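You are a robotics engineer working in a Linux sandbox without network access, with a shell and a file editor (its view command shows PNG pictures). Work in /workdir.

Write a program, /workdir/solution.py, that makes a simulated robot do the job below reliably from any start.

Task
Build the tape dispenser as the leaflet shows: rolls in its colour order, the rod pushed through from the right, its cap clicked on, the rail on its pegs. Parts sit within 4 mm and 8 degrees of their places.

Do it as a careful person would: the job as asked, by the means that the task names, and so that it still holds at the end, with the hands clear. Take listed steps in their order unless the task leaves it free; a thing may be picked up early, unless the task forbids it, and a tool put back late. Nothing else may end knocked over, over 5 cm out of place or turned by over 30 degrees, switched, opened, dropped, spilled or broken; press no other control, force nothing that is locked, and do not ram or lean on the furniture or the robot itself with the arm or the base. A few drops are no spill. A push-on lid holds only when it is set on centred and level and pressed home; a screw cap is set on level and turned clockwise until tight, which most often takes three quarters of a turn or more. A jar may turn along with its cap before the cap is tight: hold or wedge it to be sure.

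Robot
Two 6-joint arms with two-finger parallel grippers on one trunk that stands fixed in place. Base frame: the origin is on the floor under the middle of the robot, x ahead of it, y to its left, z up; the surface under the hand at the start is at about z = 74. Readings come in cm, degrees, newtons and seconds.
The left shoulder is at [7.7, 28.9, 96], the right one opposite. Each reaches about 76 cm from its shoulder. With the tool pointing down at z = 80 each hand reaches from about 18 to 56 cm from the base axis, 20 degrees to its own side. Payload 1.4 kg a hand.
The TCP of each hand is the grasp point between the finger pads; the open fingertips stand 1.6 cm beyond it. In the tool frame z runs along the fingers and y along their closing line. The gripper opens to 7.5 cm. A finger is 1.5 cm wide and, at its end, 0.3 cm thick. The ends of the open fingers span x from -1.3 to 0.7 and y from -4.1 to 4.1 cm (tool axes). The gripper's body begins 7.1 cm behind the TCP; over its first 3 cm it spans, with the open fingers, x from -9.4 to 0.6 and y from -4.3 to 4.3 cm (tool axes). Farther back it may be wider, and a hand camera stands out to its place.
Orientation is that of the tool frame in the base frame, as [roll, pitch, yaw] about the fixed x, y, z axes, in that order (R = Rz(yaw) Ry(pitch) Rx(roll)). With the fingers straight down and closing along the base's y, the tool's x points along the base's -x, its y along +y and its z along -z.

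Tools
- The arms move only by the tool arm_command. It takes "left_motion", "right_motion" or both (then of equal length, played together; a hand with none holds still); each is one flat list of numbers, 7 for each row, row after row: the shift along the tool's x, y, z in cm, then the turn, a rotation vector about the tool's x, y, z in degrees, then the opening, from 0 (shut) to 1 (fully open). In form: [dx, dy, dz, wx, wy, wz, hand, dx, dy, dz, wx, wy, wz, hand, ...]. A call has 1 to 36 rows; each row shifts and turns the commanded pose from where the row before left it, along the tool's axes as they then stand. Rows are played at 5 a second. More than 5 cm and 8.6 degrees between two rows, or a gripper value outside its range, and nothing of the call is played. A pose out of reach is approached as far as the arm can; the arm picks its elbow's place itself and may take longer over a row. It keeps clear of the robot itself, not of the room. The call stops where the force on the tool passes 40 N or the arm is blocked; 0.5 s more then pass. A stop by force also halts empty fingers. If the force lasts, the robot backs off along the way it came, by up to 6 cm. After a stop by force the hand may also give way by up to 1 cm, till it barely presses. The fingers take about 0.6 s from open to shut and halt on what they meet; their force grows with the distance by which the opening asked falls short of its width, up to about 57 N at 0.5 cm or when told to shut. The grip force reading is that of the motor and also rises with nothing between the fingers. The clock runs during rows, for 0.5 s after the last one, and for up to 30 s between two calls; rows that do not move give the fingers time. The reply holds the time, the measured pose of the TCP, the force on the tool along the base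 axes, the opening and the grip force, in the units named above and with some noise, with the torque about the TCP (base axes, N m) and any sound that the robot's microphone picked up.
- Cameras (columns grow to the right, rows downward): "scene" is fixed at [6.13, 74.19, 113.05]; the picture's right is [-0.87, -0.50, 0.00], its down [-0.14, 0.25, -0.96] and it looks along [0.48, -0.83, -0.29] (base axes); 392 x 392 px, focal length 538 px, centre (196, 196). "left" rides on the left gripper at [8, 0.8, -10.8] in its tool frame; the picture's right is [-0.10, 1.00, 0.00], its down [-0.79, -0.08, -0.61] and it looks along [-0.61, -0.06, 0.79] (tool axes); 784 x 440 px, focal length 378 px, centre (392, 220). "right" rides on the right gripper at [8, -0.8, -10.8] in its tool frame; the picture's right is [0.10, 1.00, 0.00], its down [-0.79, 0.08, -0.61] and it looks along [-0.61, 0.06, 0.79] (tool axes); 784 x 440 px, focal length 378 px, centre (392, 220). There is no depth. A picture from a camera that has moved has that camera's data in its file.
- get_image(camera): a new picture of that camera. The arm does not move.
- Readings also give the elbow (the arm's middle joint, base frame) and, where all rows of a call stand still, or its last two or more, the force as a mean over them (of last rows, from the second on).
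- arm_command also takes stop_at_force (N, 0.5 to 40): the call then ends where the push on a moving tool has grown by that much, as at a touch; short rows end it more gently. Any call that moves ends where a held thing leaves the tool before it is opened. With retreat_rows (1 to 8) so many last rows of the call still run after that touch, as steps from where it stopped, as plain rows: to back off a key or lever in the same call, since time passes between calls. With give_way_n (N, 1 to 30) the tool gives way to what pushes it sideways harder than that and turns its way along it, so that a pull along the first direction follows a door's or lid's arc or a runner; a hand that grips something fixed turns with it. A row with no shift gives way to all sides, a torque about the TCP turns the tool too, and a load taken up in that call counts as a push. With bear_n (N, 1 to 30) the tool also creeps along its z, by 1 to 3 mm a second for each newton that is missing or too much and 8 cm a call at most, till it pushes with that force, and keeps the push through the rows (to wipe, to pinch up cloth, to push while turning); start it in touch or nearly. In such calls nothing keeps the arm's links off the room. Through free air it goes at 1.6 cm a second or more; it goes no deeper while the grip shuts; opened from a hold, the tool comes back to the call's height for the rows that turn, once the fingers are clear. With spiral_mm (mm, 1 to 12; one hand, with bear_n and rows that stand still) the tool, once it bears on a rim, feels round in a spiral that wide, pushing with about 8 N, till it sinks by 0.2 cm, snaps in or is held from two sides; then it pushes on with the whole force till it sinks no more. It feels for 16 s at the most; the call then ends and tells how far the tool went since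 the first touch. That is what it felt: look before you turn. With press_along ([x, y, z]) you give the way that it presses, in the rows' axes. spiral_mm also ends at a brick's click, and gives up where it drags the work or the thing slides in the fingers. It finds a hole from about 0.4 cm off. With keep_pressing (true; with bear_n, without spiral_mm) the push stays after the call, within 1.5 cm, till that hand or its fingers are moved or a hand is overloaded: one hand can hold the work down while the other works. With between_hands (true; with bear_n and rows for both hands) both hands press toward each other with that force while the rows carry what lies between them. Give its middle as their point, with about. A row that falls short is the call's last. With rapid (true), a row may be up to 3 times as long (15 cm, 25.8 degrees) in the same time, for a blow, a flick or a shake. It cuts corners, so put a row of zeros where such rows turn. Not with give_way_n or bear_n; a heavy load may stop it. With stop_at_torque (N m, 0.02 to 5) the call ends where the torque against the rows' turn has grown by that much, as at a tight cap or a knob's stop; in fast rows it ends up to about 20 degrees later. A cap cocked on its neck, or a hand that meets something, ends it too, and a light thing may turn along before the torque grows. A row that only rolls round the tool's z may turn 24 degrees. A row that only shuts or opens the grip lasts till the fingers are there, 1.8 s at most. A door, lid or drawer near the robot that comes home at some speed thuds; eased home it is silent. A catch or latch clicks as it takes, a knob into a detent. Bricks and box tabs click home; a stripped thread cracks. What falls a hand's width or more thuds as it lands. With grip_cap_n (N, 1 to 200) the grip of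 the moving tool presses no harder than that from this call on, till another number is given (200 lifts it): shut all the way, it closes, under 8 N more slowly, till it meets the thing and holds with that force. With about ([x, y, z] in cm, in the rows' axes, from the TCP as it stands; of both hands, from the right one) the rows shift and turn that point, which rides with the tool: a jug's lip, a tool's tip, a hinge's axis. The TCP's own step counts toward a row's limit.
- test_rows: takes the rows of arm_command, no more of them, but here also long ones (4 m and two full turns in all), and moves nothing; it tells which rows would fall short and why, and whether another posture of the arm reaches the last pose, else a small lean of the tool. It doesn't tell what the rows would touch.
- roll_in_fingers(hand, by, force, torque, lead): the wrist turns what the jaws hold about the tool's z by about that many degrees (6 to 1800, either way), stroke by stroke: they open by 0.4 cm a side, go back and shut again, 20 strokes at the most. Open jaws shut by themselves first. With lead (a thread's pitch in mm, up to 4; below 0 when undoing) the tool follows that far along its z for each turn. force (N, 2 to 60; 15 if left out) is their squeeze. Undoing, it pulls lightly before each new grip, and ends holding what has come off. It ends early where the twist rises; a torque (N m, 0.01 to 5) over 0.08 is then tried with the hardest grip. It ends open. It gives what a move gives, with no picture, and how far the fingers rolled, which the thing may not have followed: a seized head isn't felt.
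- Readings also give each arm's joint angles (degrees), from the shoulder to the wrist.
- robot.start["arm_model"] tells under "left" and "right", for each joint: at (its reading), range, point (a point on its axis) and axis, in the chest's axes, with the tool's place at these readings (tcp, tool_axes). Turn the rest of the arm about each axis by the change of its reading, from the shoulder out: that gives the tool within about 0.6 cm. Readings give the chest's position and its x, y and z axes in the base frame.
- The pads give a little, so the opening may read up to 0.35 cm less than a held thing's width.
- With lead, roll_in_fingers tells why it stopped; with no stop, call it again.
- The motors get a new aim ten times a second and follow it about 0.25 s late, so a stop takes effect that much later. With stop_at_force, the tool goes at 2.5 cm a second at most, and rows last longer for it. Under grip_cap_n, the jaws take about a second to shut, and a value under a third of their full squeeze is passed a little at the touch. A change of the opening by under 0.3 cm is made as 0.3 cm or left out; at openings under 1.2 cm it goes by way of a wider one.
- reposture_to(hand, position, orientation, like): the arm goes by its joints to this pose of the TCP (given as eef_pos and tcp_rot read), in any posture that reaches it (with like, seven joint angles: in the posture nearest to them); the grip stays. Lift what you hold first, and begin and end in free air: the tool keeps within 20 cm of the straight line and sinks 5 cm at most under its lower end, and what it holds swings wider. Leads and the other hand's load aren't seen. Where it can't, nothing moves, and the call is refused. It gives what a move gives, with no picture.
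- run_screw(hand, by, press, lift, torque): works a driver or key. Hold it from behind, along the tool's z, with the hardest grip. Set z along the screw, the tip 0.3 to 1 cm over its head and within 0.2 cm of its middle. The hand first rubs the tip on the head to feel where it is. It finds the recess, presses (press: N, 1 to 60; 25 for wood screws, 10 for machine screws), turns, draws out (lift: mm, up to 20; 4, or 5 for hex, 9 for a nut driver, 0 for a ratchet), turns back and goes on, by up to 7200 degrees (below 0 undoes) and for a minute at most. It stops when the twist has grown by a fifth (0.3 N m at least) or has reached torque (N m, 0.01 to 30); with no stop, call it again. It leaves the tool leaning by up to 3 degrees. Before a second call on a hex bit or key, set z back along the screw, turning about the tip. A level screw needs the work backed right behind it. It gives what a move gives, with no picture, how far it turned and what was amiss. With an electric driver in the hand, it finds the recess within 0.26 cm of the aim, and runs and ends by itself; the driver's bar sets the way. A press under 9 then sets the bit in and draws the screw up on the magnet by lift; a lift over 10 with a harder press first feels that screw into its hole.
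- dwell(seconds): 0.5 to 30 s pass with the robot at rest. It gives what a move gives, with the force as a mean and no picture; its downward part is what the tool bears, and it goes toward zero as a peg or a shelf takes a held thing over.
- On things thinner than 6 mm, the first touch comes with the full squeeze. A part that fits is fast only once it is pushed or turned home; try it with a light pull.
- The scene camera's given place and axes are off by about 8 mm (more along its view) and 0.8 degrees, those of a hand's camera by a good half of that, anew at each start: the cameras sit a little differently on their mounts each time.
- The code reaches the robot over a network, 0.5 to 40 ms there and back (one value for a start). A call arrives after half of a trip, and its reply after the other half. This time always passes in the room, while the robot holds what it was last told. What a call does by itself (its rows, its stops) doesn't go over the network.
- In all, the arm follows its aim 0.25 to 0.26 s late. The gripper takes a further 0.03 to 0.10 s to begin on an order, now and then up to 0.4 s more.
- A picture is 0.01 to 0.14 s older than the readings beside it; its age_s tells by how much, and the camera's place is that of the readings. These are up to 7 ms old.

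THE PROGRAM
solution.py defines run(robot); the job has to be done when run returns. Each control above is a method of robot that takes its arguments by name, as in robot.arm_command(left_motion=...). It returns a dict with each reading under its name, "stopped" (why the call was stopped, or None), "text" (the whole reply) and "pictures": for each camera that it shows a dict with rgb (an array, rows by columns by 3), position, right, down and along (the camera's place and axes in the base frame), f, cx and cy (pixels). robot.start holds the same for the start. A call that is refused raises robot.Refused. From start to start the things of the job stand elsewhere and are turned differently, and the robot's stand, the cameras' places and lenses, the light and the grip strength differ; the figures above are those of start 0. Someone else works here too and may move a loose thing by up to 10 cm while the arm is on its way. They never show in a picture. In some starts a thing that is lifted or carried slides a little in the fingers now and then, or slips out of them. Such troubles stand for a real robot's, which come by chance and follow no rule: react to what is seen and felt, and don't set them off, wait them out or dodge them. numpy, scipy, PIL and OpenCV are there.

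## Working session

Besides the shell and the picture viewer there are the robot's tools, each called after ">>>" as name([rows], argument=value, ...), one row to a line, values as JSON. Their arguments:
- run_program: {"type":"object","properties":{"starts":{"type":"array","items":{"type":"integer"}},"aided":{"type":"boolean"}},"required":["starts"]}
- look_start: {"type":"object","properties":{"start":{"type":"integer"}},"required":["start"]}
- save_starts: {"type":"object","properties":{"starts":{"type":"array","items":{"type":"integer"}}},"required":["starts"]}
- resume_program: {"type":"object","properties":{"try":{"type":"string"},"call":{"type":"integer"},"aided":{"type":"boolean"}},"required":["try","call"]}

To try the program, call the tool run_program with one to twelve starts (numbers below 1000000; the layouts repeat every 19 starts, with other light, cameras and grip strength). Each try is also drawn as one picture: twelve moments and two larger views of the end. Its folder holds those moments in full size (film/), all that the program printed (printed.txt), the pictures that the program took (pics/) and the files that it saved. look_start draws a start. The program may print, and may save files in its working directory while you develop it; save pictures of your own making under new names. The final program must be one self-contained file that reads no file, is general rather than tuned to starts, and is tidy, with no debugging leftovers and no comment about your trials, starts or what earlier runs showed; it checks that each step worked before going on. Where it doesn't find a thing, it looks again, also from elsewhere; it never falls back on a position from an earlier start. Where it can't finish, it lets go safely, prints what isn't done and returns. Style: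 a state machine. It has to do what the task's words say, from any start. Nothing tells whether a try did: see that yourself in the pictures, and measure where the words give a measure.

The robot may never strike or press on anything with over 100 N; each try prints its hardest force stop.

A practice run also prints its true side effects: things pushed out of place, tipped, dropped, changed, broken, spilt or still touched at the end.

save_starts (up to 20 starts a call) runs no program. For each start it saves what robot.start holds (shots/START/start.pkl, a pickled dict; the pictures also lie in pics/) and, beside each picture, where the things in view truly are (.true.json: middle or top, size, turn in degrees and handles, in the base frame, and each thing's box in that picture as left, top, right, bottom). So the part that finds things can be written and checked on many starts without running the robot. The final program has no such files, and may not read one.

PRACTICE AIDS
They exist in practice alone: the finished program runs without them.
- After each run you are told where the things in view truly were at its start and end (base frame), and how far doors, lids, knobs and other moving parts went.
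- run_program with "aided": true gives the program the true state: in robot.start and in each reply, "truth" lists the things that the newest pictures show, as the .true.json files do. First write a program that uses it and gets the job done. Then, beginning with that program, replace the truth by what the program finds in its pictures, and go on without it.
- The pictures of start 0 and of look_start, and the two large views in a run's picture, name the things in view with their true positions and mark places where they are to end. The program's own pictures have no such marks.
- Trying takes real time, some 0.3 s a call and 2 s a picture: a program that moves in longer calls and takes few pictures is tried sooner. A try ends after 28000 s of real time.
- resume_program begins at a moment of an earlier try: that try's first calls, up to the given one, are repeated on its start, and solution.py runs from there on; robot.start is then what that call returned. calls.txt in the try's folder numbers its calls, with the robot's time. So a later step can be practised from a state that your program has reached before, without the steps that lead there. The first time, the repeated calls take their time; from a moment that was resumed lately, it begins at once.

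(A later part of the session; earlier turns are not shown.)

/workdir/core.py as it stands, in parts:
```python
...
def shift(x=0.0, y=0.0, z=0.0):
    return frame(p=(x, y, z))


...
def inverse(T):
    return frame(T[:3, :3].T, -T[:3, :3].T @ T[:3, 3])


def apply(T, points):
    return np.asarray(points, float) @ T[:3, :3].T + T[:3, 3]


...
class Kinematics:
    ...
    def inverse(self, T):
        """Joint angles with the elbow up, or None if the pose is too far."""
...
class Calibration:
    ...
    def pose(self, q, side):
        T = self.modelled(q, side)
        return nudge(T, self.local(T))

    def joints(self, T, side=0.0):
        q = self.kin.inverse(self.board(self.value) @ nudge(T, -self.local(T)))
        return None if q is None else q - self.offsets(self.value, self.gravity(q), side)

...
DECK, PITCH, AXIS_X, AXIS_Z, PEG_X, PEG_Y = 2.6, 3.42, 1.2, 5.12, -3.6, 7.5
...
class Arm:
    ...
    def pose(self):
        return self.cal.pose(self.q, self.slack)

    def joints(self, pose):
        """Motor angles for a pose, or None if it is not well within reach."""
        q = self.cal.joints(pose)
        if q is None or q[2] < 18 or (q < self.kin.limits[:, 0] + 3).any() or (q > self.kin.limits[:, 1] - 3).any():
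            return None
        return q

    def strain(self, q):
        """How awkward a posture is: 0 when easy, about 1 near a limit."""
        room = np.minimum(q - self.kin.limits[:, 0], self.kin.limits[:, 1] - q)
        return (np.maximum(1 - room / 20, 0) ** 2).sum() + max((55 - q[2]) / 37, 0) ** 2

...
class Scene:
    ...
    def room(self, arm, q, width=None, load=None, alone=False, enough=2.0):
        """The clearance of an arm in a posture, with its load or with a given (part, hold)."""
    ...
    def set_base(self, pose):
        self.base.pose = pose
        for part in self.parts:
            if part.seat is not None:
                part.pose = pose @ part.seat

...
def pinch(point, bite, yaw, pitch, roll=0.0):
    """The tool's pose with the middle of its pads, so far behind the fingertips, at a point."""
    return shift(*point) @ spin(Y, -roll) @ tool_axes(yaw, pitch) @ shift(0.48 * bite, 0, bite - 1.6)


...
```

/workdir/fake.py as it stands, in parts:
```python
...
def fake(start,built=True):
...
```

```bash
cd /workdir && cat src/i_hands.py src/j_job.py
```

```text
# ---------------------------------------------------------------- handling parts

Grasp = collections.namedtuple("Grasp", "cost arm tool width opening")


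def pinch(point, bite, yaw, pitch, roll=0.0):
    """The tool's pose with the middle of its pads, so far behind the fingertips, at a point."""
    return shift(*point) @ spin(Y, -roll) @ tool_axes(yaw, pitch) @ shift(0.48 * bite, 0, bite - 1.6)


class Hands(Scene):
    """Taking, carrying and setting down."""

    def effort(self, grasp, pose):
        q = grasp.arm.joints(pose @ grasp.tool)
        high = grasp.arm.joints(shift(z=4) @ pose @ grasp.tool)
        return np.inf if q is None or high is None else grasp.arm.strain(q) + grasp.arm.strain(high)

    def fits_round(self, grasp, pose):
        """Whether the open hand has room round a part that lies at this pose."""
        q = grasp.arm.joints(pose @ grasp.tool)
        return self.room(grasp.arm, q, grasp.opening, alone=True, enough=0.5) > 0.08

    def choose(self, part, grasps, goals):
        """The easiest grasp that serves where the part lies and at all the goals."""
        later = [grasp.cost + sum(self.effort(grasp, goal) for goal in goals) for grasp in grasps]
        options = [(cost + self.effort(grasp, part.pose @ twin), grasp, part.pose @ twin)
                   for cost, grasp in zip(later, grasps) if cost < np.inf for twin in part.twins]
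        for cost, grasp, pose in sorted(options, key=lambda option: option[0]):
            if cost < np.inf and self.fits_round(grasp, pose):
                part.pose = pose
                note("chose", part.name, grasp.arm.hand, cost, grasp.cost)  #dev
                return grasp
        raise Trouble("no hand can take the %s as it lies" % part.name)

    def relocate(self, part, views):
        """Corrects the pose of a part that is about where it was thought to be."""
        fit = self.fit(part, part.pose, part.spread, views)
        note("relocate", part.name, difference(part.pose, fit.pose) * [1, 1, 1, 57, 57, 57], fit.support, fit.count)  #dev
        if fit.support < 0.5:
            raise Trouble("the %s is not where it was" % part.name)
        if part is self.base:
            self.set_base(fit.pose)
        part.pose = fit.pose

    def track_base(self, views):
        """Follows the base and the lean of its dividers, as far as these pictures show them."""
        fits = [self.fit(self.base, self.base.pose, (0.15, 0.15, 0, 0, 0, 0.7), views)]
        if fits[0].support < 0.75:
            fits = [max(fits[0], self.fit(self.base, self.base.pose, self.base.spread, views), key=lambda fit: fit.support)]
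        note("track", difference(self.base.pose, fits[0].pose)[[0, 1, 5]] * [1, 1, 57], fits[0].support, fits[0].count)  #dev
        if fits[0].count > 25 and fits[0].support > 0.6:
            self.set_base(fits[0].pose)
        for part in self.dividers:
            if part.seat is not None:
                fits.append(self.fit(part, self.base.pose @ part.place, LEAN, views, HINGE))
                if fits[-1].count > 25 and fits[-1].support > 0.6:
                    part.pose, part.seat = fits[-1].pose, inverse(self.base.pose) @ fits[-1].pose
        LOG[-1] += " " + " ".join("%.1f/%.2f" % (np.degrees(rotvec(f.pose[:3, :3])[0]), f.support) for f in fits[1:])  #dev
        if sum(fit.count * (fit.support - 0.5) for fit in fits) < 0:
            raise Trouble("the base is not where it was")

    def take(self, part, grasp, force, lift):
        arm = grasp.arm
        self.park(self.other(arm))
        rise = shift(z=highest(part.shape.at(part.pose)) + 1.5 - lowest(finger_solids(part.pose @ grasp.tool, 0)))
        for _ in range(3):
            self.travel(arm, arm.joints(rise @ part.pose @ grasp.tool), grasp.opening)
            self.relocate(part, [self.look(arm)])
            if apart(arm.pose, rise @ part.pose @ grasp.tool)[0] < 2:
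                break
        tool = part.pose @ grasp.tool
        arm.arrive(rise @ tool)
        arm.line(tool, free=False)
        note("line", difference(tool, arm.pose) * [1, 1, 1, 57, 57, 57])  #dev
        miss = difference(tool, arm.pose)
        note("at grasp", miss * [1, 1, 1, 57, 57, 57])  #dev
        if np.linalg.norm(miss[:3]) > 0.5:
            arm.line(rise @ tool)
            raise Trouble("the fingers did not get round the %s" % part.name)
        arm.grip(0, force)
        arm.load, arm.hold, arm.grasp = part, inverse(grasp.tool), grasp
        note("gripped", arm.width, arm.squeeze, difference(tool, arm.pose) * [1, 1, 1, 57, 57, 57])  #dev
        self.check_grip(arm)
        arm.lag.doubt(0.5)
        arm.reach(shift(z=lift) @ tool, 0.5)
        note("lifted", arm.width, difference(shift(z=lift) @ tool, arm.pose) * [1, 1, 1, 57, 57, 57], arm.reply[arm.hand + "_wrist_force"])  #dev
        self.check_grip(arm)

    def check_grip(self, arm):
        arm.load.pose = arm.pose @ arm.hold
        if not -0.55 < arm.width - arm.grasp.width < 0.35:
            raise Trouble("the %s is not in the fingers" % arm.load.name)

    def let_go(self, arm, rise):
        """Opens the fingers a little and draws the hand up."""
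        arm.load.pose = arm.pose @ arm.hold
        arm.play([arm.q + arm.lag.at(0)])
        arm.grip(arm.grasp.opening)
        arm.lag.doubt(0.5)
        arm.load = None
        arm.line(shift(z=rise) @ arm.pose)

    def sight_load(self, arm, views):
        """Corrects how the load sits in the fingers."""
        axes = arm.hold[:3, :3].T ** 2
        spread = np.r_[axes @ (0.35, 0.12, 0.35), axes @ (2, 5, 2)]
        fit = self.fit(arm.load, arm.pose @ arm.hold, spread, views, inverse(arm.hold)[:3, 3])
        note("hold", difference(arm.pose @ arm.hold, fit.pose) * [1, 1, 1, 57, 57, 57], fit.support, fit.count, fit.error)  #dev
        if fit.support < 0.5:
            raise Trouble("the %s does not show in the fingers" % arm.load.name)
        arm.hold, arm.load.pose = inverse(arm.pose) @ fit.pose, fit.pose

    def poise(self, arm, seat, points, tolerance, way=-1.5 * Z, watcher=None):
        """Brings the load by eye to a pose on the base, until these points of it are right across the way in."""
        def miss():
            return np.abs((apply(inverse(self.base.pose @ seat) @ arm.pose @ arm.hold, points) - points) / tolerance).max()

        for attempt in range(6):
            self.check_grip(arm)
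            views = [self.look(arm)] + ([self.look(watcher)] if watcher else [])
            self.sight_load(arm, views)
            self.track_base(views)
            note("poise", (apply(inverse(self.base.pose @ seat) @ arm.pose @ arm.hold, points) - points).ravel())  #dev
            if attempt and miss() < 1 + 0.15 * attempt:
                return
            for _ in range(4):
                arm.arrive(self.base.pose @ seat @ inverse(arm.hold), way)
                note("  trim", miss(), 0)  #dev
                if miss() < 0.9:
                    break
        raise Trouble("the %s cannot be held steady over its place" % arm.load.name)

    def guide(self, arm, seats, speed):
        """Leads the load through poses on the base."""
        poses = [arm.pose] + [self.base.pose @ seat @ inverse(arm.hold) for seat in seats]
        stopped = arm.follow(arm.through(poses[:1] + [T for a, b in zip(poses, poses[1:]) for T in between(a, b, speed)]), free=False)
        miss = difference(self.base.pose @ seats[-1], arm.pose @ arm.hold)
        note("guided", miss * [1, 1, 1, 57, 57, 57], stopped)  #dev
        return miss[:3]

    def check_seat(self, part, seat, views, spread, pivot=(0, 0, 0)):
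        """Looks whether a part sits in its place on the base, and books it as built in."""
        self.track_base(views)
        fit = self.fit(part, self.base.pose @ seat, spread, views, pivot)
        far, angle = apart(self.base.pose @ seat, fit.pose)
        note("seated", part.name, difference(self.base.pose @ seat, fit.pose) * [1, 1, 1, 57, 57, 57], fit.support, fit.count)  #dev
        if fit.support < 0.5 or far > 0.45 or angle > 8:
            part.seat = None
            raise Trouble("the %s does not sit in its place" % part.name)
        part.pose, part.seat, part.place = fit.pose, inverse(self.base.pose) @ fit.pose, seat

    def carriage(self, part, grasp, goal):
        """The lowest clear way of a part to a goal on the mat, as a list of its poses."""
        arm, way = grasp.arm, goal[:3, 3] - part.pose[:3, 3]
        short = wrap(yaw_of(goal @ inverse(part.pose)))
        for height, angle in itertools.product((2.2, 3.2, 4.8, 6.4, 9.2), (short, short - np.copysign(360, short))):
            steps = np.r_[0, eased(int(max(np.linalg.norm(way) / 1.2, abs(angle) / 4)) + 3)]
            poses = [nudge(part.pose, np.r_[s * way + height * Z, np.radians(s * angle) * Z]) for s in steps]
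            path = [arm.joints(pose @ grasp.tool) for pose in poses]
            if all(q is not None for q in path) and np.abs(np.diff(path, axis=0)).max() < 15 and all(
                    self.room(arm, q, grasp.width, (part, inverse(grasp.tool)), True, 1.4) > 1.3 for q in path[::2]):
                return poses
        return None

    def free_spots(self, part, xs, ys, yaws, gap):
        rest = part.rests[0][0]
        poses = [self.spot(x, y, yaw) @ rest for x, y, yaw in itertools.product(xs, ys, yaws)]
        others = self.bodies([part]) + [(LEAFLET, np.eye(4))]
        return [pose for pose in poses if (np.abs(apply(pose, part.shape.points)[:, :2]) < BOARD + 0.5).all()
                and clearance(part.shape.at(pose)[:1], others, gap) >= gap]

    def convey(self, part, grasps, goals, force):
        """Carries a part to the cheapest (cost, pose) goal, or to a stop from where another grasp gets there."""
        def efforts(pose):
            return np.array([grasp.cost / 2 + self.effort(grasp, pose) for grasp in grasps])

        def stops():
            onward = np.min([cost for cost, _ in ends], axis=0)
            for pose in self.free_spots(part, range(28, 46, 3), range(-10, 20, 4), range(0, 360, 30), 1.2):
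                there = efforts(pose)
                yield there + (there + onward).min() + 0.03 * apart(pose, goals[0][1])[0], pose

        here, ends = efforts(part.pose), [(cost + efforts(pose), pose) for cost, pose in goals]
        for targets in (ends, stops()):
            options = [(cost, grasp, pose) for costs, pose in targets for cost, grasp in zip(here + costs, grasps) if cost < np.inf]
            for cost, grasp, goal in sorted(options, key=lambda option: option[0])[:25]:
                poses = self.fits_round(grasp, part.pose) and self.carriage(part, grasp, goal)
                if poses:
                    note("convey", part.name, grasp.arm.hand, cost, grasp.cost, grasp.width, goal[:3, 3], yaw_of(goal), poses[0][2, 3])  #dev
                    return self.carry(part, grasp, poses, goal, force)
        raise Trouble("there is no way to carry the %s" % part.name)

    def carry(self, part, grasp, poses, goal, force):
        arm, unloaded = grasp.arm, grasp.arm.lag.at(0)
        self.take(part, grasp, force, poses[0][2, 3] - part.pose[2, 3])
        arm.follow(arm.through([pose @ grasp.tool for pose in poses]))
        self.check_grip(arm)
        arm.reach(poses[-1] @ grasp.tool, 0.4)
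        arm.line(goal @ grasp.tool, free=False)
        arm.lag.bias = unloaded
        note("down", difference(goal @ grasp.tool, arm.pose) * [1, 1, 1, 57, 57, 57])  #dev
        self.let_go(arm, 4)
        part.pose = goal
        self.relocate(part, [self.look(arm)])


# ---------------------------------------------------------------- the job

class Job(Hands):
    """One method for each state."""

    def __init__(self, robot):
        super().__init__(robot)
        self.start, self.order, self.based = robot.start, None, False

    def get_bearings(self):
        """Ties both hand cameras to the board."""
        for arm in self.arms:
            arm.find_mount(View(self.start["pictures"][arm.hand]))
        self.lookouts = []
        for arm in self.arms:
            for x, y, yaw, pitch in ((26, 26, 0, -5), (27, 34, 0, -5), (27, 18, 10, 0), (32, 38, 0, 0), (30, 42, -20, 0)):
                pose = shift(x, y * arm.side, 99) @ tool_axes(yaw * arm.side, pitch)
                arm.swing(arm.kin.inverse(pose), opening=0 if arm.mount is not None else OPEN)
                view = self.look(arm)
                if view.fixed:
                    self.lookouts.append(view)
                    break
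            else:
                raise Trouble("the %s camera does not find the board" % arm.hand)
        return "survey"

    def survey(self):
        views, self.lookouts = self.lookouts, []
        for arm in self.arms:
            self.park(arm)
        for arm in self.arms:
            for x, y, yaw, pitch in ((26, 26, 0, -5), (32, 42, -90, -5), (33, 18, -90, 0), (25, 8, -15, 0))[bool(self.order is None):]:
                pose = shift(self.spot(x, 0)[0, 3], y * arm.side, 20) @ tool_axes(yaw * arm.side, pitch)
                self.travel(arm, self.nearest(arm, pose), 0)
                views.append(self.look(arm))
            self.park(arm)
        views = [view for view in views if view.fixed]
        for part in self.parts:
            if part.pose is not None and part.seat is None:
                try:
                    self.relocate(part, views)
                except Trouble:
                    part.pose = None
        self.search(views)
        for part in self.parts:
            if part.pose is None:
                raise Trouble("the %s is not to be seen" % part.name)
            if part.rack and self.order is None:
                x, y, z = part.rack
                self.racks.append((Solid(box((-x, x), (-y, y), (0, z))), flat(*part.pose[:2, 3], yaw_of(part.pose))))
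        readings = collections.Counter(order for view in views for order in leaflet_orders(view))
        note(readings)  #dev
        self.order = self.order or readings.most_common(1)[0][0]

    def site_cost(self, pose):
        """How ill a place suits the work on the base."""
        x, y, _ = apply(inverse(self.left.cal.robot), pose[:3, 3])
        block = BASE.at(pose)[:1]
        room = clearance(block, self.bodies([self.base, self.rail]), 2.5)
        blocked = clearance(block, RAIL.at(self.rail.pose)) < 2.5
        return ((x - 32) / 4) ** 2 + ((y - 1) / 3) ** 2 + (yaw_of(pose) / 4) ** 2 + (2.5 - room) ** 3 + 1.5 * blocked

    def place_base(self):
        """Brings the base square before the robot with its pegs in front; tells whether it is there."""
        sites = [self.spot(x, y) for x in range(28, 40) for y in range(-4, 8)]
        costs = [self.site_cost(site) for site in sites]
        site = sites[np.argmin(costs)]
        good = self.site_cost(self.base.pose) < min(costs) + 1.2
        block = BASE.at(self.base.pose if good else site)[:1]
        note("site", site[:3, 3], min(costs), self.site_cost(self.base.pose))  #dev
        if clearance(block, RAIL.at(self.rail.pose)) < (1.8 if good else 2.5):
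            spots = self.free_spots(self.rail, range(22, 46, 2), range(-30, 40, 4), (0, 180), 3.5)
            goals = [(0.03 * sum(apart(pose, self.rail.pose) * np.array([1, 0.1])) + 0.1 * max(pose[0, 3] - site[0, 3], 0), pose)
                     for pose in spots if clearance(block, RAIL.at(pose), 4) >= 3.5]
            self.convey(self.rail, self.rail_grasps(), sorted(goals, key=lambda goal: goal[0])[:30], 30)
        elif not good:
            self.convey(self.base, self.base_grasps(), [(0, site)], 200)
        else:
            self.based = True

    def base_grasps(self):
        across = [Grasp(abs(y) / 3 + pitch / 60, arm, pinch((AXIS_X, y, DECK + 0.45), 0, yaw, pitch), 4.94, 6.6)
                  for arm in self.arms for y in CRADLES[1:4] for yaw in (90, -90) for pitch in (0, 20, 35)]
        along = [Grasp(1.5 + pitch / 60, arm, pinch((-0.4, 0, DECK + 0.45), 0, yaw, pitch), 2.5, 3.0)
                 for arm in self.arms for yaw in (0, 180) for pitch in (0, 20, 35)]
        return across + along

    def rail_grasps(self):
        return [Grasp(abs(pitch - 10) / 60, arm, pinch((0, 0, 0.0), 0, yaw, pitch), 1.4, 3.2)
                for arm in self.arms for yaw in (90, -90) for pitch in (-10, 10, 30)]

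    def set_divider(self):
        slot = min(y for y in SLOTS if not any(d.seat is not None and abs(d.seat[1, 3] - y) < 1 for d in self.dividers))
        part = min((d for d in self.dividers if d.seat is None), key=lambda d: d.pose[1, 3])
        seat = shift(AXIS_X, slot, AXIS_Z)
        over = shift(z=3.1) @ seat
        grasps = [Grasp(abs(pitch - 20) / 30, self.left, pinch((0, 0, 0.5), 0, -90, pitch), 5.6, 7.0) for pitch in (5, 20)]
        grasp = self.choose(part, grasps, [self.base.pose @ seat])
        arm = grasp.arm
        self.take(part, grasp, 30, 2.5)
        self.travel(arm, arm.joints(self.base.pose @ shift(z=0.5) @ over @ grasp.tool))
        self.poise(arm, over, box((-2.8, 2.8), (0,), (-3.7, 0)), (0.1, 0.08, 0.3))
        self.guide(arm, [shift(z=-0.15) @ seat], 2.5)
        self.let_go(arm, 5)
        self.check_seat(part, seat, [self.look(arm)], LEAN, HINGE)

    def set_roll(self):
        part, y = next((roll, y) for colour, y in zip(self.order[::-1], CRADLES[::-1]) for roll in self.rolls
                       if roll.name.startswith(colour) and roll.seat is None)

        def cornered(aside, height, tilt):
            return shift(AXIS_X, y + aside, TOP + height) @ spin(X, tilt) @ shift(0, 1.25, 2.2)

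        over, low = cornered(-0.45, 0.7, 20), cornered(-1.25, -3.3, 0)
        grasps = [Grasp(abs(pitch - 8) / 30, self.right, pinch((0, 0, 1.35), 0, 0, pitch), 2.5, 4.2) for pitch in (-5, 8, 20, 35)]
        grasp = self.choose(part, grasps, [self.base.pose @ over, self.base.pose @ low])
        arm = grasp.arm
        self.take(part, grasp, 15, 2.5)
        self.travel(arm, arm.joints(self.base.pose @ shift(z=0.7) @ over @ grasp.tool))
        for push in (2.1, 2.4, 2.7):
            self.poise(arm, over, np.array([(0, -1.25, -2.2)]), (0.25, 0.15, 0.25))
            if self.guide(arm, [cornered(-0.45, -0.55, 20), cornered(0.2 - push, -0.55, 20), cornered(-push, -0.55, 0),
                                cornered(-push, -1.3, 0)], 2.5)[2] < 0.6 and self.guide(arm, [cornered(-1.25, -2, 0), low], 2.5)[2] < 0.6:
                break
            arm.line(shift(z=TOP + 3.5 - (arm.pose @ arm.hold)[2, 3]) @ arm.pose)
        else:
            raise Trouble("the %s does not go between its dividers" % part.name)
        self.let_go(arm, 3)
        self.check_seat(part, shift(AXIS_X, y, ROLL_Z), [self.look(arm)], (0.2, 0.25, 0.3, 2, 0, 2))

    def thread_rod(self):
        part, seat = self.rod, shift(AXIS_X, -0.1, AXIS_Z)
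        before = shift(y=-20.6) @ seat
        grasps = [Grasp(abs(pitch - 20) / 20, self.right, pinch((0, -9.9, -0.5), 0, 90, pitch), 2.4, 4.2) for pitch in (0, 10, 20)]
        grasp = self.choose(part, grasps, [self.base.pose @ before, self.base.pose @ seat])
        arm = grasp.arm
        self.take(part, grasp, 200, 3)
        self.travel(arm, arm.joints(self.base.pose @ shift(0, -1, 1.2) @ before @ grasp.tool))
        self.travel(self.left, self.nearest(self.left, self.base.pose @ shift(-4, 11, 13) @ tool_axes(-50, 0)), OPEN)
        self.poise(arm, before, np.array([(0, 10.7, 0), (0, -9.7, 0)]), np.array([(0.12, 0.4, 0.12), (0.3, 0.4, 0.3)]), 1.5 * Y, self.left)
        return "push_rod"

    def push_rod(self):
        arm, part, seat = self.right, self.rod, shift(AXIS_X, -0.1, AXIS_Z)
        for y in SLOTS[::-1]:
            self.guide(arm, [shift(y=min(y + 1.5 - 10.6, -1.5)) @ seat], 3)
            views = [self.look(arm, free=False), self.look(self.left)]
            self.track_base(views)
            note("force", arm.reply["right_wrist_force"])  #dev
        part.seat = inverse(self.base.pose) @ arm.pose @ arm.hold

    def next_state(self):
        if not self.based:
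            return "place_base"
        for state, parts in (("set_divider", self.dividers), ("set_roll", self.rolls), ("thread_rod", [self.rod])):
            if any(part.seat is None for part in parts):
                return state
        return None

    def run(self, state="get_bearings"):
        while state:
            checkpoint(self, state)  #dev
            try:
                state = getattr(self, state)() or self.next_state()
            except Trouble as trouble:
                note("TROUBLE", trouble)  #dev
                print(state, trouble)
                return
```

```bash
cd /workdir && cat x7.py xdev.py build.py lg.sh kv.py t39.py; ls
```

```text
STIFF=np.array([80,80,80,10,10,10.])
def strained(arm,q,force,point):
    T=arm.cal.pose(q,arm.slack);R=arm.cal.robot[:3,:3].T
    J=arm.kin.jacobian(q)/np.radians(1)
    F=R@force;M=R@cross(point-T[:3,3],force)
    return np.degrees((J[:3].T@F+J[3:].T@M)/100/STIFF)
def tru(J,tag):
    R=J.right.robot
    t=R.get_image(camera='left')['truth']+R.get_image(camera='right')['truth']
    get=lambda n:sorted({tuple(x['centre']):x for x in t if x['name']==n}.values(),key=lambda x:x['centre'][1])
    f=lambda x:'%s,%s/%s'%(x['centre'][1],round(x['centre'][2]-80,1),x.get('tilt'))
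    r=get('dispenser rod')[0]
    note(tag,'tip',round(r['centre'][1]+10.7,1),r['centre'][0],r['centre'][2],r['tilt'],'div',*map(f,get('divider')),'base',get('dispenser base')[0]['centre'][:2],'F',J.right.reply['right_wrist_force'],J.right.aim-J.right.q)
    return r['centre'][1]+10.7-get('divider')[0]['centre'][1]
def experiment(J,state):
    arm=J.right;L=J.left;seat=shift(AXIS_X,-0.1,AXIS_Z)
    T=J.base.pose@pinch((1.2,10.7,1.3),0,-90,40)
    J.travel(L,L.joints(shift(0,1,10)@T),0);J.look(L);L.line(shift(0,1,0)@T);L.line(T,free=False)
    at=lambda y,z=0:J.base.pose@shift(0,y-8.55-10.6,z)@seat@inverse(arm.hold)
    J.guide(arm,[shift(0,0.9-8.55-10.6,0.05)@seat],3);tru(J,'first')
    ex={arm:np.zeros(6),L:np.zeros(6)};y=0.9
    for k in range(48):
        now=(inverse(J.base.pose)@arm.pose@arm.hold)[1,3]+10.6+8.55+0.1
        y=min(now+0.8,17.3)
        paths={}
        for a,G,sg,pt in((arm,at(y,0.05),1,apply(J.base.pose@seat,(0,0,0))),(L,T,-1,apply(T,(0,0,1.6)))):
            q=a.cal.joints(G,a.slack);u=strained(a,q,sg*Y,pt)
            e=ex[a];F=(e*STIFF)@u/((u*STIFF)@u)
            here=a.cal.joints(at(now,0.05),a.slack) if a is arm else q
            ex[a]=u*F+0.8*(e-u*F)+0.6*(here-a.q)
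            if a is arm: ex[a]+=u*1.5*(last+0.6-now if k else 0)
            goal=q+a.lag.at(0)+ex[a]
            paths[a]=[(a.aim+s*(goal-a.aim),a.opening) for s in (0.33,0.67,1)]
            if k%3==2: note('  ',a.hand,F,ex[a],difference(G,a.pose)*[1,1,1,57,57,57])
        last=now
        if send(paths): break
        if k%3==2: tru(J,k)
        if now>17: break
    tru(J,'end')
import pickle,traceback,glob,copy
class Proxy:
    def __init__(s,robot): s.r=robot;s.n=0;s.start=robot.start;s.Refused=robot.Refused;s.time=robot.start['time']
    def __getattr__(s,k):
        f=getattr(s.r,k)
        def g(**kw):
            s.n+=1;out=f(**kw);s.time=out.get('time',s.time);return out
        return g
CK=[]
def checkpoint(J,state):
    P=J.left.robot
    arms=[dict(cal={k:getattr(a.cal,k) for k in('value','cov','anchor','rest')},lag=dict(a.lag.__dict__),f={k:getattr(a,k) for k in('q','slack','mount','aim','opening','hold','width')},load=a.load and J.parts.index(a.load),grasp=a.grasp and a.grasp._replace(arm=None)._asdict()) for a in J.arms]
    job={k:v for k,v in J.__dict__.items() if isinstance(v,(int,float,bool,str,tuple,type(None),collections.Counter)) and k!='arms'}
    CK.append(copy.deepcopy(dict(n=P.n,time=P.time,state=state,arms=arms,job=job,parts=[(p.pose,p.spread,p.seat,p.place) for p in J.parts],racks=[(s.points,T) for s,T in J.racks],start={k:v for k,v in J.start.items() if k not in('pictures','truth')})))
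    note('==',state,'call',P.n,'t',P.time)
def restore(P):
    now=P.start
    import base64
    c=pickle.loads(base64.b64decode(CKPT))
    assert abs(c['time']-now['time'])<3,(c['time'],now['time'])
    P.start=c['start'];P.n=c['n'];J=Job(P);J.__dict__.update(c['job']);J.lookouts=[]
    for a,d in zip(J.arms,c['arms']):
        a.cal.__dict__.update(d['cal']);a.lag.__dict__.update(d['lag']);a.__dict__.update(d['f']);a.read(now)
        a.load=None if d['load'] is None else J.parts[d['load']];a.grasp=d['grasp'] and Grasp(**d['grasp'])._replace(arm=a)
    for p,d in zip(J.parts,c['parts']): p.pose,p.spread,p.seat,p.place=(*d,None)[:4]
    for p in J.dividers:
        if p.seat is not None: p.place=shift(AXIS_X,SLOTS[np.abs(SLOTS-p.seat[1,3]).argmin()],AXIS_Z)
    J.racks=[(Solid(p),T) for p,T in c['racks']]
    return J,c['state']
def run(robot):
    P=Proxy(robot)
    try:
        J,state=restore(P) if robot.start['time']>0.5 else (Job(P),'get_bearings')
        if 'experiment' in globals(): experiment(J,state)
        else: J.run(J.next_state() if state=='end' else state)
        checkpoint(J,'end')
    except Exception: print(traceback.format_exc()[-500:])
    open('log.txt','w').write('\n'.join(LOG))
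    for n,o in(('keep',KEEP),('trace',TRACE),('ck',CK)): pickle.dump(o,open(n+'.pkl','wb'))
"""build.py [extra.py ...] [RUN:CALL]   development build;   build.py final   the tidy one"""
import glob,sys,pickle,base64,re
parts=sorted(glob.glob('/workdir/src/[a-y]_*.py'))
def source(): return ''.join(open(p).read() for p in parts)
if __name__=='__main__':
    s=source()
    open('/workdir/core.py','w').write(s)
    if 'final' in sys.argv:
        s=''.join(l for l in s.splitlines(True) if not l.rstrip().endswith('#dev'))
        open('/workdir/solution.py','w').write(re.sub(r'\n{4,}','\n\n\n',s).rstrip()+'\n');sys.exit()
    extra=''.join('\n\n'+open(f).read() for f in sys.argv[1:] if f.endswith('.py'))
    for a in sys.argv[1:]:
        if ':' in a:
            run,n=a.split(':');C=pickle.load(open(glob.glob('/workdir/runs/%s*'%run)[0]+'/ck.pkl','rb'))
            c=[c for c in C if c['n']==int(n)][-1];print(c['state'],c['time'])
            extra+='\nCKPT=%r\n'%base64.b64encode(pickle.dumps(c))
    open('/workdir/solution.py','w').write(s.rstrip()+'\n'+extra)
#!/bin/bash
# compact log: trims joined on one line
grep -v '^found' /workdir/runs/$1*/log.txt | awk '/^  trim/{printf "t(%s) ",$2;next}{print}' | sed -E 's/  */ /g;s/\[ /[/g;s/(^|[^0-9])0\.([0-9])/\1.\2/g' | cut -c1-${2:-210}
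from dbg import *
import sys,glob
class R: start=pickle.load(open('/workdir/shots/0/start.pkl','rb'))
def keep(run):
    d=glob.glob('/workdir/runs/%s*'%run)[0];return pickle.load(open(d+'/keep.pkl','rb'))
def kview(k):
    v=View(dict(rgb=cv2.imdecode(k['jpg'],1),f=k['f'],cx=392,cy=220,right=[1,0,0],down=[0,1,0],along=[0,0,1],position=[0,0,0]))
    v.stand(k['tool'],inverse(k['tool'])@k['pose'],k['width']);v.fixed=k['fixed'];return v
def scene(k):
    S=Scene(R)
    for p,T in zip(S.parts,k['parts']): p.pose=T
    return S
def draw(k,zoom=1,crop=None,S=None):
    v=kview(k);S=S or scene(k)
    im=cv2.resize(v.raw.astype(np.uint8),None,fx=zoom,fy=zoom,interpolation=cv2.INTER_CUBIC)
    for p in S.parts:
        if p.pose is None: continue
        pts,n,o=p.shape.edges(v,p.pose,S.bodies([p]))
        for q in v.project(apply(p.pose,pts))[::2 if zoom<2 else 1]: cv2.circle(im,(int(round((q[0]*zoom-.5)*16)),int(round((q[1]*zoom-.5)*16))),12,(0,255,0),-1,cv2.LINE_AA,4)
    if crop: im=im[int(crop[1]*zoom):int(crop[3]*zoom),int(crop[0]*zoom):int(crop[2]*zoom)]
    return Image.fromarray(im)
if __name__=='__main__':
    K=keep(sys.argv[1]);raw='raw' in sys.argv;idx=[int(a) for a in sys.argv[4:] if a!='raw']
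    mont([Image.fromarray(kview(K[i]).raw.astype(np.uint8)) if raw else draw(K[i]) for i in idx],'/workdir/v/a.png',int(sys.argv[2]),float(sys.argv[3]),idx)
from fake import *
for st in range(19):
    J=fake(st);L,R=J.arms;B=J.base.pose;out=[]
    J.rod.seat=shift(AXIS_X,-0.1,AXIS_Z);J.set_base(B)
    def ok(arm,T,w,wo=()):
        q=arm.joints(T)
        if q is None: return '  --  '
        keep=[(p,p.pose) for p in wo]
        for p in wo: p.pose=None
        r=J.room(arm,q,w,alone=True)
        for p,T in keep: p.pose=T
        return '%.1f/%.1f'%(arm.strain(q),r)
    for pitch,roll in((0,-45),(15,-45),(15,-35)):
        out.append(ok(L,B@shift(AXIS_X,10.3,1.6)@tool_axes(0,pitch,roll)@shift(z=-1.6),0,[J.base]))
    out.append('|')
    for pitch,roll in((45,0),(38,0),(30,0),(45,15),(45,-15)):
        out.append(ok(R,B@shift(AXIS_X,-0.1,AXIS_Z)@pinch((0,-10.0,-0.4),0,90,pitch,roll),3.4,[J.rod]))
    out.append('|')
    for pitch in(45,38):
        out.append(ok(L,B@shift(AXIS_X,9.9,AXIS_Z)@pinch((0,0.3,-0.4),0,-90,pitch),3.4,[J.rod,J.cap]))
    print(st,apply(inverse(L.cal.robot),B[:3,3])[:2],*out)
build.py
core.py
dbg.py
dims.py
e1.py
fake.py
fit1.py
grid.py
kin.py
kv.py
lg.sh
lib0.py
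lib1.py
meas.py
mont.py
p11.py
pics
plot.py
prep.py
prep2.py
runs
shots
solution.py
src
start0
t1.py
t10.py
t11.py
t12.py
t13.py
t14.py
t15.py
t16.py
t17.py
t18.py
t19.py
t2.py
t20.py
t21.py
t22.py
t23.py
t24.py
t25.py
t26.py
t27.py
t28.py
t29.py
t3.py
t30.py
t31.py
t32.py
t33.py
t34.py
t35.py
t36.py
t37.py
t38.py
t39.py
t4.py
t5.py
t6.py
t7.py
t8.py
t9.py
v
x1.py
x2.py
x3.py
x4.py
x5.py
x6.py
x7.py
xdev.py
```

View /workdir/start0/pics/000_left.png

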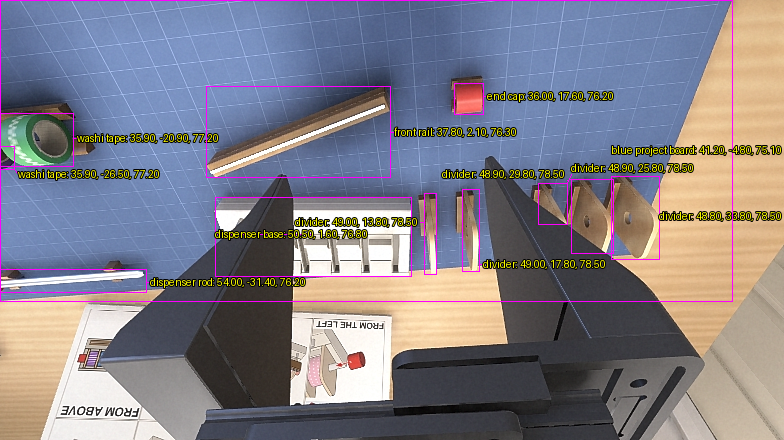

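```bash
cd /workdir && ls runs | tail -12; ls runs/029*; ./lg.sh 029 200 | head -70; cat fake.py
```

```text
018_start11
019_start11
020_start11
021_start11
022_start11
023_start11
024_start11
025_start11
026_start11
027_start11
028_start11
029_start11
calls.txt
ck.pkl
film
film.png
keep.pkl
log.txt
pics
printed.txt
solution.py
trace.pkl
look 0 left True [-.08 -.11 .11] 515.70
guided [.01 -.21 .04 -.13 .09 .08] None
first tip -5.10 33.80 80.00 90 div -5.3,.0/2 -2.2,.0/2 1.1,.0/5 4.4,.0/5 7.9,.0/5 11.8,.0/5 base [32.6, 3.0] F [-3.1, -1.2, .2] [.45 .28 -.48 -.71 -.85 .87]
 right .54 [0. -.05 .26 -.87 -1.71 -.31] [-.04 -.79 .06 -.49 .21 -.11]
 left -.11 [-.11 -.17 -.12 -.02 .2 -.23] [-.15 -.03 -.08 .07 .33 .08]
2 tip -4.70 33.70 80.00 90 div -5.0,.0/9 -1.8,.0/4 1.3,.0/0 4.5,.0/4 7.9,.0/5 11.8,.0/5 base [32.6, 3.0] F [1.6, -4.5, 1.1] [.99 -.4 .23 -1.55 -2.58 .6 ]
 right 3.09 [.18 -.15 .2 -1.54 -4.99 -.88] [-.01 -.79 -.01 -.5 .02 0. ]
 left -.27 [-.21 -.23 -.2 .36 .19 -.44] [-.03 -.03 -.08 -.02 .01 .12]
5 tip -4.70 33.70 80.00 90 div -5.0,.0/9 -1.8,.0/5 1.3,.0/1 4.5,.0/4 7.9,.0/5 11.8,.0/5 base [32.6, 3.0] F [-.8, -4.5, .5] [1.27 -.48 -.07 -1.79 -5.7 .34]
 right 5.68 [.63 -.2 -.09 -1.64 -7.78 -.79] [.07 -.79 -.01 -.35 -.16 .16]
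 left -.40 [-.19 -.31 -.12 .2 .38 -.41] [-.09 -.01 -.08 -.03 .25 .06]
8 tip -4.30 33.80 80.00 90 div -4.7,.0/9 -1.5,.0/4 1.6,.0/0 4.9,.0/4 8.2,.0/5 12.1,.0/5 base [32.6, 3.3] F [1.2, -6.2, -1.1] [1.47 -.53 -.35 -1.55 -8.04 .31]
 right 7.29 [1.27 -.13 -.36 -1.75 -8.13 -.22] [.03 -.8 .03 .18 -.17 .11]
 left -.37 [-.15 -.37 -.03 .1 .34 -.37] [-.08 .02 -.1 .07 .26 .06]
11 tip -3.00 33.80 80.10 90 div -4.6,.1/9 -1.5,.0/5 1.7,.0/0 4.9,.0/4 8.2,.0/5 12.2,.0/5 base [32.6, 3.4] F [-1.7, -6.7, -.3] [1.78 -.35 -.65 -1.74 -8.2 .39]
 right 7.42 [1.67 .02 -.4 -2.52 -7.25 .15] [-.02 -.81 .1 .42 .09 .18]
 left -.13 [-.1 -.35 -.06 .07 -.17 -.41] [-.07 .13 -.12 .47 .19 .24]
14 tip -.80 33.70 80.10 90 div -4.5,.1/9 -1.3,.1/5 1.8,.0/1 5.0,.0/4 8.3,.0/5 12.3,.0/5 base [32.6, 3.5] F [-1.6, -7.8, -.1] [1.74 -.01 -.79 -2.51 -7.12 .1 ]
 right 6.43 [1.64 .35 -.8 -2.57 -5.71 .2 ] [-.09 -.81 .06 .28 -.05 -.02]
 left .49 [.05 -.3 -.11 -.11 -.74 -.12] [-.02 .14 -.1 .37 .04 .14]
17 tip 1.60 33.80 80.00 90 div -4.5,.2/9 -1.3,.0/5 1.9,.0/2 5.0,.0/3 8.3,.0/5 12.3,.0/5 base [32.6, 3.5] F [-4.7, -8.9, .5] [1.5 .07 -1.04 -2.3 -5.61 .42]
 right 5.34 [1.4 .25 -.59 -3.3 -5.07 .25] [-.12 -.79 .13 -.25 .25 -0. ]
 left 1.10 [.12 -.26 -.21 -.24 -1.32 -0. ] [-.05 .11 -.11 .37 .04 0. ]
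20 tip 3.30 33.80 80.10 90 div -4.4,.2/10 -1.3,.1/5 2.0,.1/3 5.2,.0/0 8.4,.0/5 12.3,.0/5 base [32.6, 3.5] F [-4.5, -9.2, 1.8] [1.62 .2 -.93 -3.59 -5.52 .69]
 right 5.54 [1.24 .25 -.76 -3.84 -5.32 .03] [-.1 -.8 .06 .11 .14 -.05]
 left 1.60 [.19 -.24 -.25 -.36 -1.81 -.05] [-.03 .08 -.09 .28 .03 .1 ]
23 tip 5.10 33.80 80.10 89 div -4.4,.3/10 -1.2,.2/6 2.1,.2/4 5.3,.0/0 8.4,.0/4 12.3,.0/5 base [32.6, 3.5] F [-3.8, -7.8, -.2] [1.52 -.01 -1.02 -3.97 -5.26 .41]
 right 5.73 [1.31 .07 -.71 -4.81 -5.56 .13] [-.1 -.8 .11 -.13 .09 .19]
 left 1.96 [.26 -.25 -.24 -.54 -2.15 -.08] [-.02 .08 -.07 .28 .03 .09]
26 tip 6.30 33.80 80.20 90 div -4.4,.3/10 -1.3,.2/5 2.1,.2/5 5.4,.2/4 8.6,.0/0 12.3,.0/5 base [32.6, 3.5] F [.3, -7.9, 2.3] [1.53 .06 -1.08 -5.28 -6. .55]
 right 6.80 [1.29 .03 -.9 -5.9 -6.58 -.1 ] [-.13 -.8 .06 -.03 .12 .09]
 left 2.29 [.35 -.25 -.24 -.72 -2.36 -.11] [-.04 .05 -.07 .18 .12 .01]
29 tip 7.90 33.80 80.20 89 div -4.4,.3/10 -1.2,.2/6 2.1,.3/5 5.5,.3/4 8.6,.0/0 12.3,.0/5 base [32.6, 3.5] F [-.1, -6.9, .5] [1.29 -.07 -1.47 -5.39 -6.34 .4 ]
 right 6.63 [1.4 .05 -1.02 -5.95 -5.83 .08] [-.12 -.79 .14 -.26 .34 0. ]
 left 2.55 [.43 -.26 -.2 -.92 -2.54 -.13] [-.02 .05 -.05 .18 .12 .12]
32 tip 9.20 33.80 80.20 90 div -4.4,.3/10 -1.2,.1/6 2.1,.1/6 5.5,.1/4 9.0,.0/6 12.3,.0/5 base [32.6, 3.5] F [-3.2, -11.5, 1.5] [1.98 .27 -1.67 -6.59 -6.17 .82]
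 right 8.22 [1.58 -.18 -.89 -8.68 -8.03 -.09] [-.12 -.79 .17 -.26 .26 .17]
 left 2.75 [.47 -.28 -.23 -.91 -2.7 -.37] [-.02 .03 -.07 .08 .08 .21]
35 tip 10.10 33.90 80.30 89 div -4.4,.3/10 -1.2,.3/7 2.2,.3/5 5.5,.3/4 9.1,.4/7 12.4,.0/5 base [32.6, 3.6] F [-2.8, -8.9, 1.5] [1.81 .21 -1.75 -7.95 -7.71 .86]
end tip 11.90 33.80 80.20 89 div -4.6,.1/5 -1.2,.1/5 2.2,.2/6 5.5,.3/5 9.3,.5/11 12.4,.0/6 base [32.6, 3.6] F [-6.9, -11.5, -.2] [1.45 -.22 -1.71 -5.47 -4.87 .84]
== end call 330 t 566.20
from dbg import *
import glob,core
core.checkpoint=lambda *a:None
def truth(start):
    T={}
    for f in glob.glob('/workdir/shots/%d/pics/*.true.json'%start):
        for t in json.load(open(f))['things']: T[t['name'],tuple(t['centre'])]=t
    return list(T.values())
def fake(start,built=True):
    class R: pass
    R.start=pickle.load(open('/workdir/shots/%d/start.pkl'%start,'rb'))
    J=Job(R);T=truth(start);get=lambda n:[t for t in T if t['name']==n]
    b=get('blue project board')[0];B=flat(*b['centre'][:2],b['yaw']+90,74.8)
    for a in J.arms: a.cal.value[:18]=0;a.cal.value[18:22]=[*B[:3,3],b['yaw']+90];a.width=0;a.q=a.joints(J.parked(a))
    P=lambda t,z,yaw=None:flat(*apply(inverse(B),t['centre'])[:2],0 if yaw is None else yaw-b['yaw'],z)
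    t=get('dispenser base')[0];J.base.pose=P(t,0,t['yaw'])
    for i,p in enumerate(J.dividers): p.pose=flat(8,18.5+4*i,0,3.7)
    for i,p in enumerate(J.rolls): p.pose=flat(-5.55,-16-5.6*i,0,2.4)
    J.rod.pose=flat(12.4,-26.7,0,1.4);J.cap.pose=flat(-5,22.5,0,1.4)
    t=get('front rail');J.rail.pose=P(t[0],1.3,t[0]['yaw']) if t else flat(-10,0,0,1.3)
    for p in J.parts:
        p.spread=p.rests[0][2]
        if p.rack: x,y,z=p.rack;J.racks.append((Solid(box((-x,x),(-y,y),(0,z))),flat(*p.pose[:2,3],0)))
    J.order=ROLL_COLOURS
    if built:
        sites=[J.spot(x,y) for x in range(28,40) for y in range(-4,8)]
        for p,y in zip(J.dividers,SLOTS): p.seat=shift(AXIS_X,y,AXIS_Z)
        for p,y in zip(J.rolls,CRADLES): p.seat=shift(AXIS_X,y,5.0)
        J.set_base(min(sites,key=J.site_cost));J.based=True
    return J
```

View /workdir/runs/029_start11/film.png

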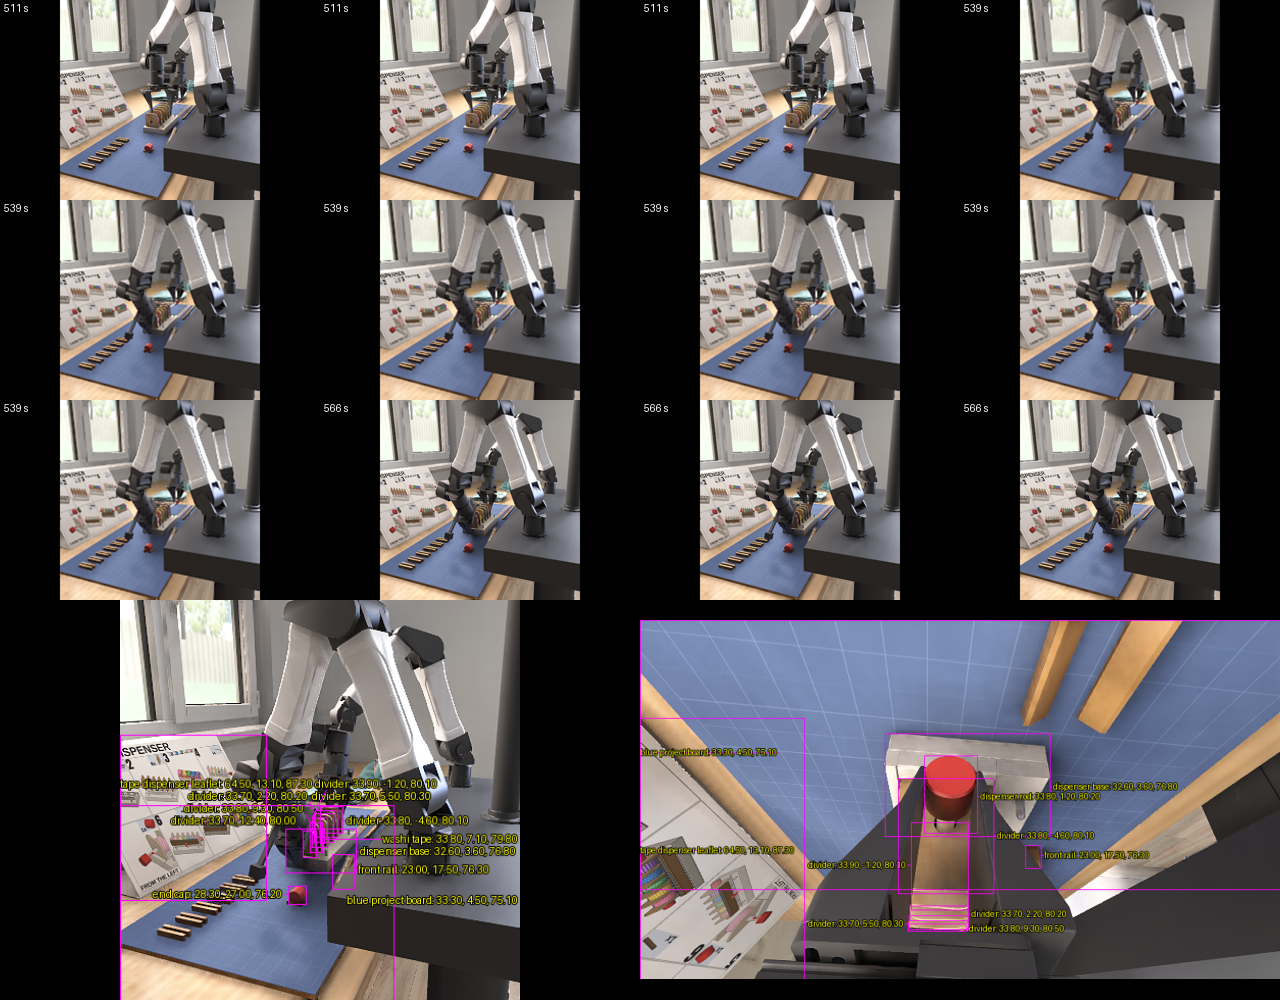

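```bash
cd /workdir && python3 build.py xdev.py >/dev/null && cat > t40.py <<'E'
from fake import *
for st in range(19):
    J=fake(st);L,R=J.arms;B=J.base.pose;out=[]
    if st==0: print(L.kin.limits)
    J.rod.seat=shift(AXIS_X,-0.1,AXIS_Z);J.set_base(B)
    def ok(arm,T,w,wo=()):
        q=arm.joints(T)
        if q is None: return '  --  '
        keep=[(p,p.pose) for p in wo]
        for p in wo: p.pose=None
        r=J.room(arm,q,w,alone=True)
        for p,T in keep: p.pose=T
        return '%.1f/%.1f'%(arm.strain(q),r)
    for yaw,pitch in((90,0),(90,-15),(-90,10),(-90,20),(-90,30),(-90,40)):
        g=pinch((0,0.5,-0.4),0,yaw,pitch)
        out.append(ok(L,J.cap.pose@g,3.6,[J.cap])+' '+ok(L,B@shift(AXIS_X,9.9,AXIS_Z)@g,2.4,[J.cap,J.rod])+' |')
    print(st,apply(inverse(L.cal.robot),J.cap.pose[:3,3])[:2].round(),*out)
E
python3 t40.py
```

```text
[[-148.  173.]
 [ -88.  118.]
 [   2.  175.]
 [ -88.   88.]
 [   2.  178.]
 [-118.  118.]]
0 [36. 18.] 0.1/0.5   --   | 0.0/0.5 0.5/1.0 | 0.0/0.5 0.0/-1.2 | 0.0/0.5 0.0/-0.5 | 0.0/0.5 0.0/0.1 | 0.0/0.5 0.0/0.9 |
1 [27. 19.] 0.1/0.5   --   | 0.0/0.5 0.3/1.0 | 0.0/0.5 0.0/-1.2 | 0.0/0.5 0.0/-0.5 | 0.0/0.5 0.0/0.1 | 0.0/0.5 0.0/0.9 |
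2 [27. 36.] 0.0/0.5 0.7/1.0 | 0.0/0.5 0.2/1.0 | 0.1/0.5 0.0/-1.2 | 0.6/0.5 0.0/-0.5 |   --   0.0/0.1 |   --   0.0/0.9 |
3 [28. 20.] 0.1/0.5   --   | 0.0/0.5 0.4/1.0 | 0.0/0.5 0.0/-1.2 | 0.0/0.5 0.0/-0.5 | 0.0/0.5 0.0/0.1 | 0.0/0.5 0.0/0.9 |
4 [37. 31.] 0.0/0.5   --   | 0.0/0.5 0.6/1.0 | 0.0/0.5 0.0/-1.2 | 0.0/0.5 0.0/-0.5 | 0.1/0.5 0.0/0.1 | 0.5/0.5 0.0/0.9 |
5 [36. 17.] 0.2/0.5   --   | 0.0/0.5 0.4/1.0 | 0.0/0.5 0.0/-1.2 | 0.0/0.5 0.0/-0.5 | 0.0/0.5 0.0/0.1 | 0.0/0.5 0.0/0.9 |
6 [28. 31.] 0.0/0.5 0.6/1.0 | 0.0/0.5 0.2/1.0 | 0.0/0.5 0.0/-1.2 | 0.0/0.5 0.0/-0.5 | 0.3/0.5 0.0/0.1 |   --   0.0/0.9 |
7 [28. 18.] 0.3/0.5   --   | 0.0/0.5 0.4/1.0 | 0.0/0.5 0.0/-1.2 | 0.0/0.5 0.0/-0.5 | 0.0/0.5 0.0/0.1 | 0.0/0.5 0.0/0.9 |
8 [27. 22.] 0.0/0.5   --   | 0.0/0.5 0.5/1.0 | 0.0/0.5 0.0/-1.2 | 0.0/0.5 0.0/-0.5 | 0.0/0.5 0.0/0.1 | 0.0/0.5 0.0/0.9 |
9 [33. 23.] 0.0/0.5   --   | 0.0/0.5 0.4/1.0 | 0.0/0.5 0.0/-1.2 | 0.0/0.5 0.0/-0.5 | 0.0/0.5 0.0/0.1 | 0.0/0.5 0.0/0.9 |
10 [31. 24.] 0.0/0.5   --   | 0.0/0.5 0.4/1.0 | 0.0/0.5 0.0/-1.2 | 0.0/0.5 0.0/-0.5 | 0.0/0.5 0.0/0.1 | 0.0/0.5 0.0/0.9 |
11 [28. 27.] 0.0/0.5 0.6/1.0 | 0.0/0.5 0.1/1.0 | 0.0/0.5 0.0/-1.2 | 0.0/0.5 0.0/-0.5 | 0.0/0.5 0.0/0.1 | 0.3/0.5 0.0/0.9 |
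12 [27. 22.] 0.0/0.5   --   | 0.0/0.5 0.4/1.0 | 0.0/0.5 0.0/-1.2 | 0.0/0.5 0.0/-0.5 | 0.0/0.5 0.0/0.1 | 0.0/0.5 0.0/0.9 |
13 [26. 33.] 0.0/0.5   --   | 0.0/0.5 0.3/1.0 | 0.0/0.5 0.0/-1.2 | 0.2/0.5 0.0/-0.5 |   --   0.0/0.1 |   --   0.0/0.9 |
14 [28. 14.]   --     --   | 0.2/0.5 0.6/1.0 | 0.0/-0.2 0.0/-1.2 | 0.0/0.5 0.0/-0.5 | 0.0/0.5 0.0/0.1 | 0.0/0.5 0.0/0.9 |
15 [27. 36.] 0.0/0.5 0.7/1.0 | 0.0/0.5 0.2/1.0 | 0.1/0.5 0.0/-1.2 | 0.5/0.5 0.0/-0.5 |   --   0.0/0.1 |   --   0.0/0.9 |
16 [27. 33.] 0.0/0.5   --   | 0.0/0.5 0.3/1.0 | 0.0/0.5 0.0/-1.2 | 0.1/0.5 0.0/-0.5 | 0.7/0.5 0.0/0.1 |   --   0.0/0.9 |
17 [33. 13.]   --     --   | 0.2/0.5   --   | 0.0/-0.4 0.0/-1.2 | 0.0/0.5 0.0/-0.5 | 0.0/0.5 0.0/0.1 | 0.0/0.5 0.0/0.9 |
18 [28. 13.]   --     --   | 0.2/0.5 0.5/1.0 | 0.0/-0.6 0.0/-1.2 | 0.0/0.5 0.0/-0.5 | 0.0/0.5 0.0/0.1 | 0.0/0.5 0.0/0.9 |
```

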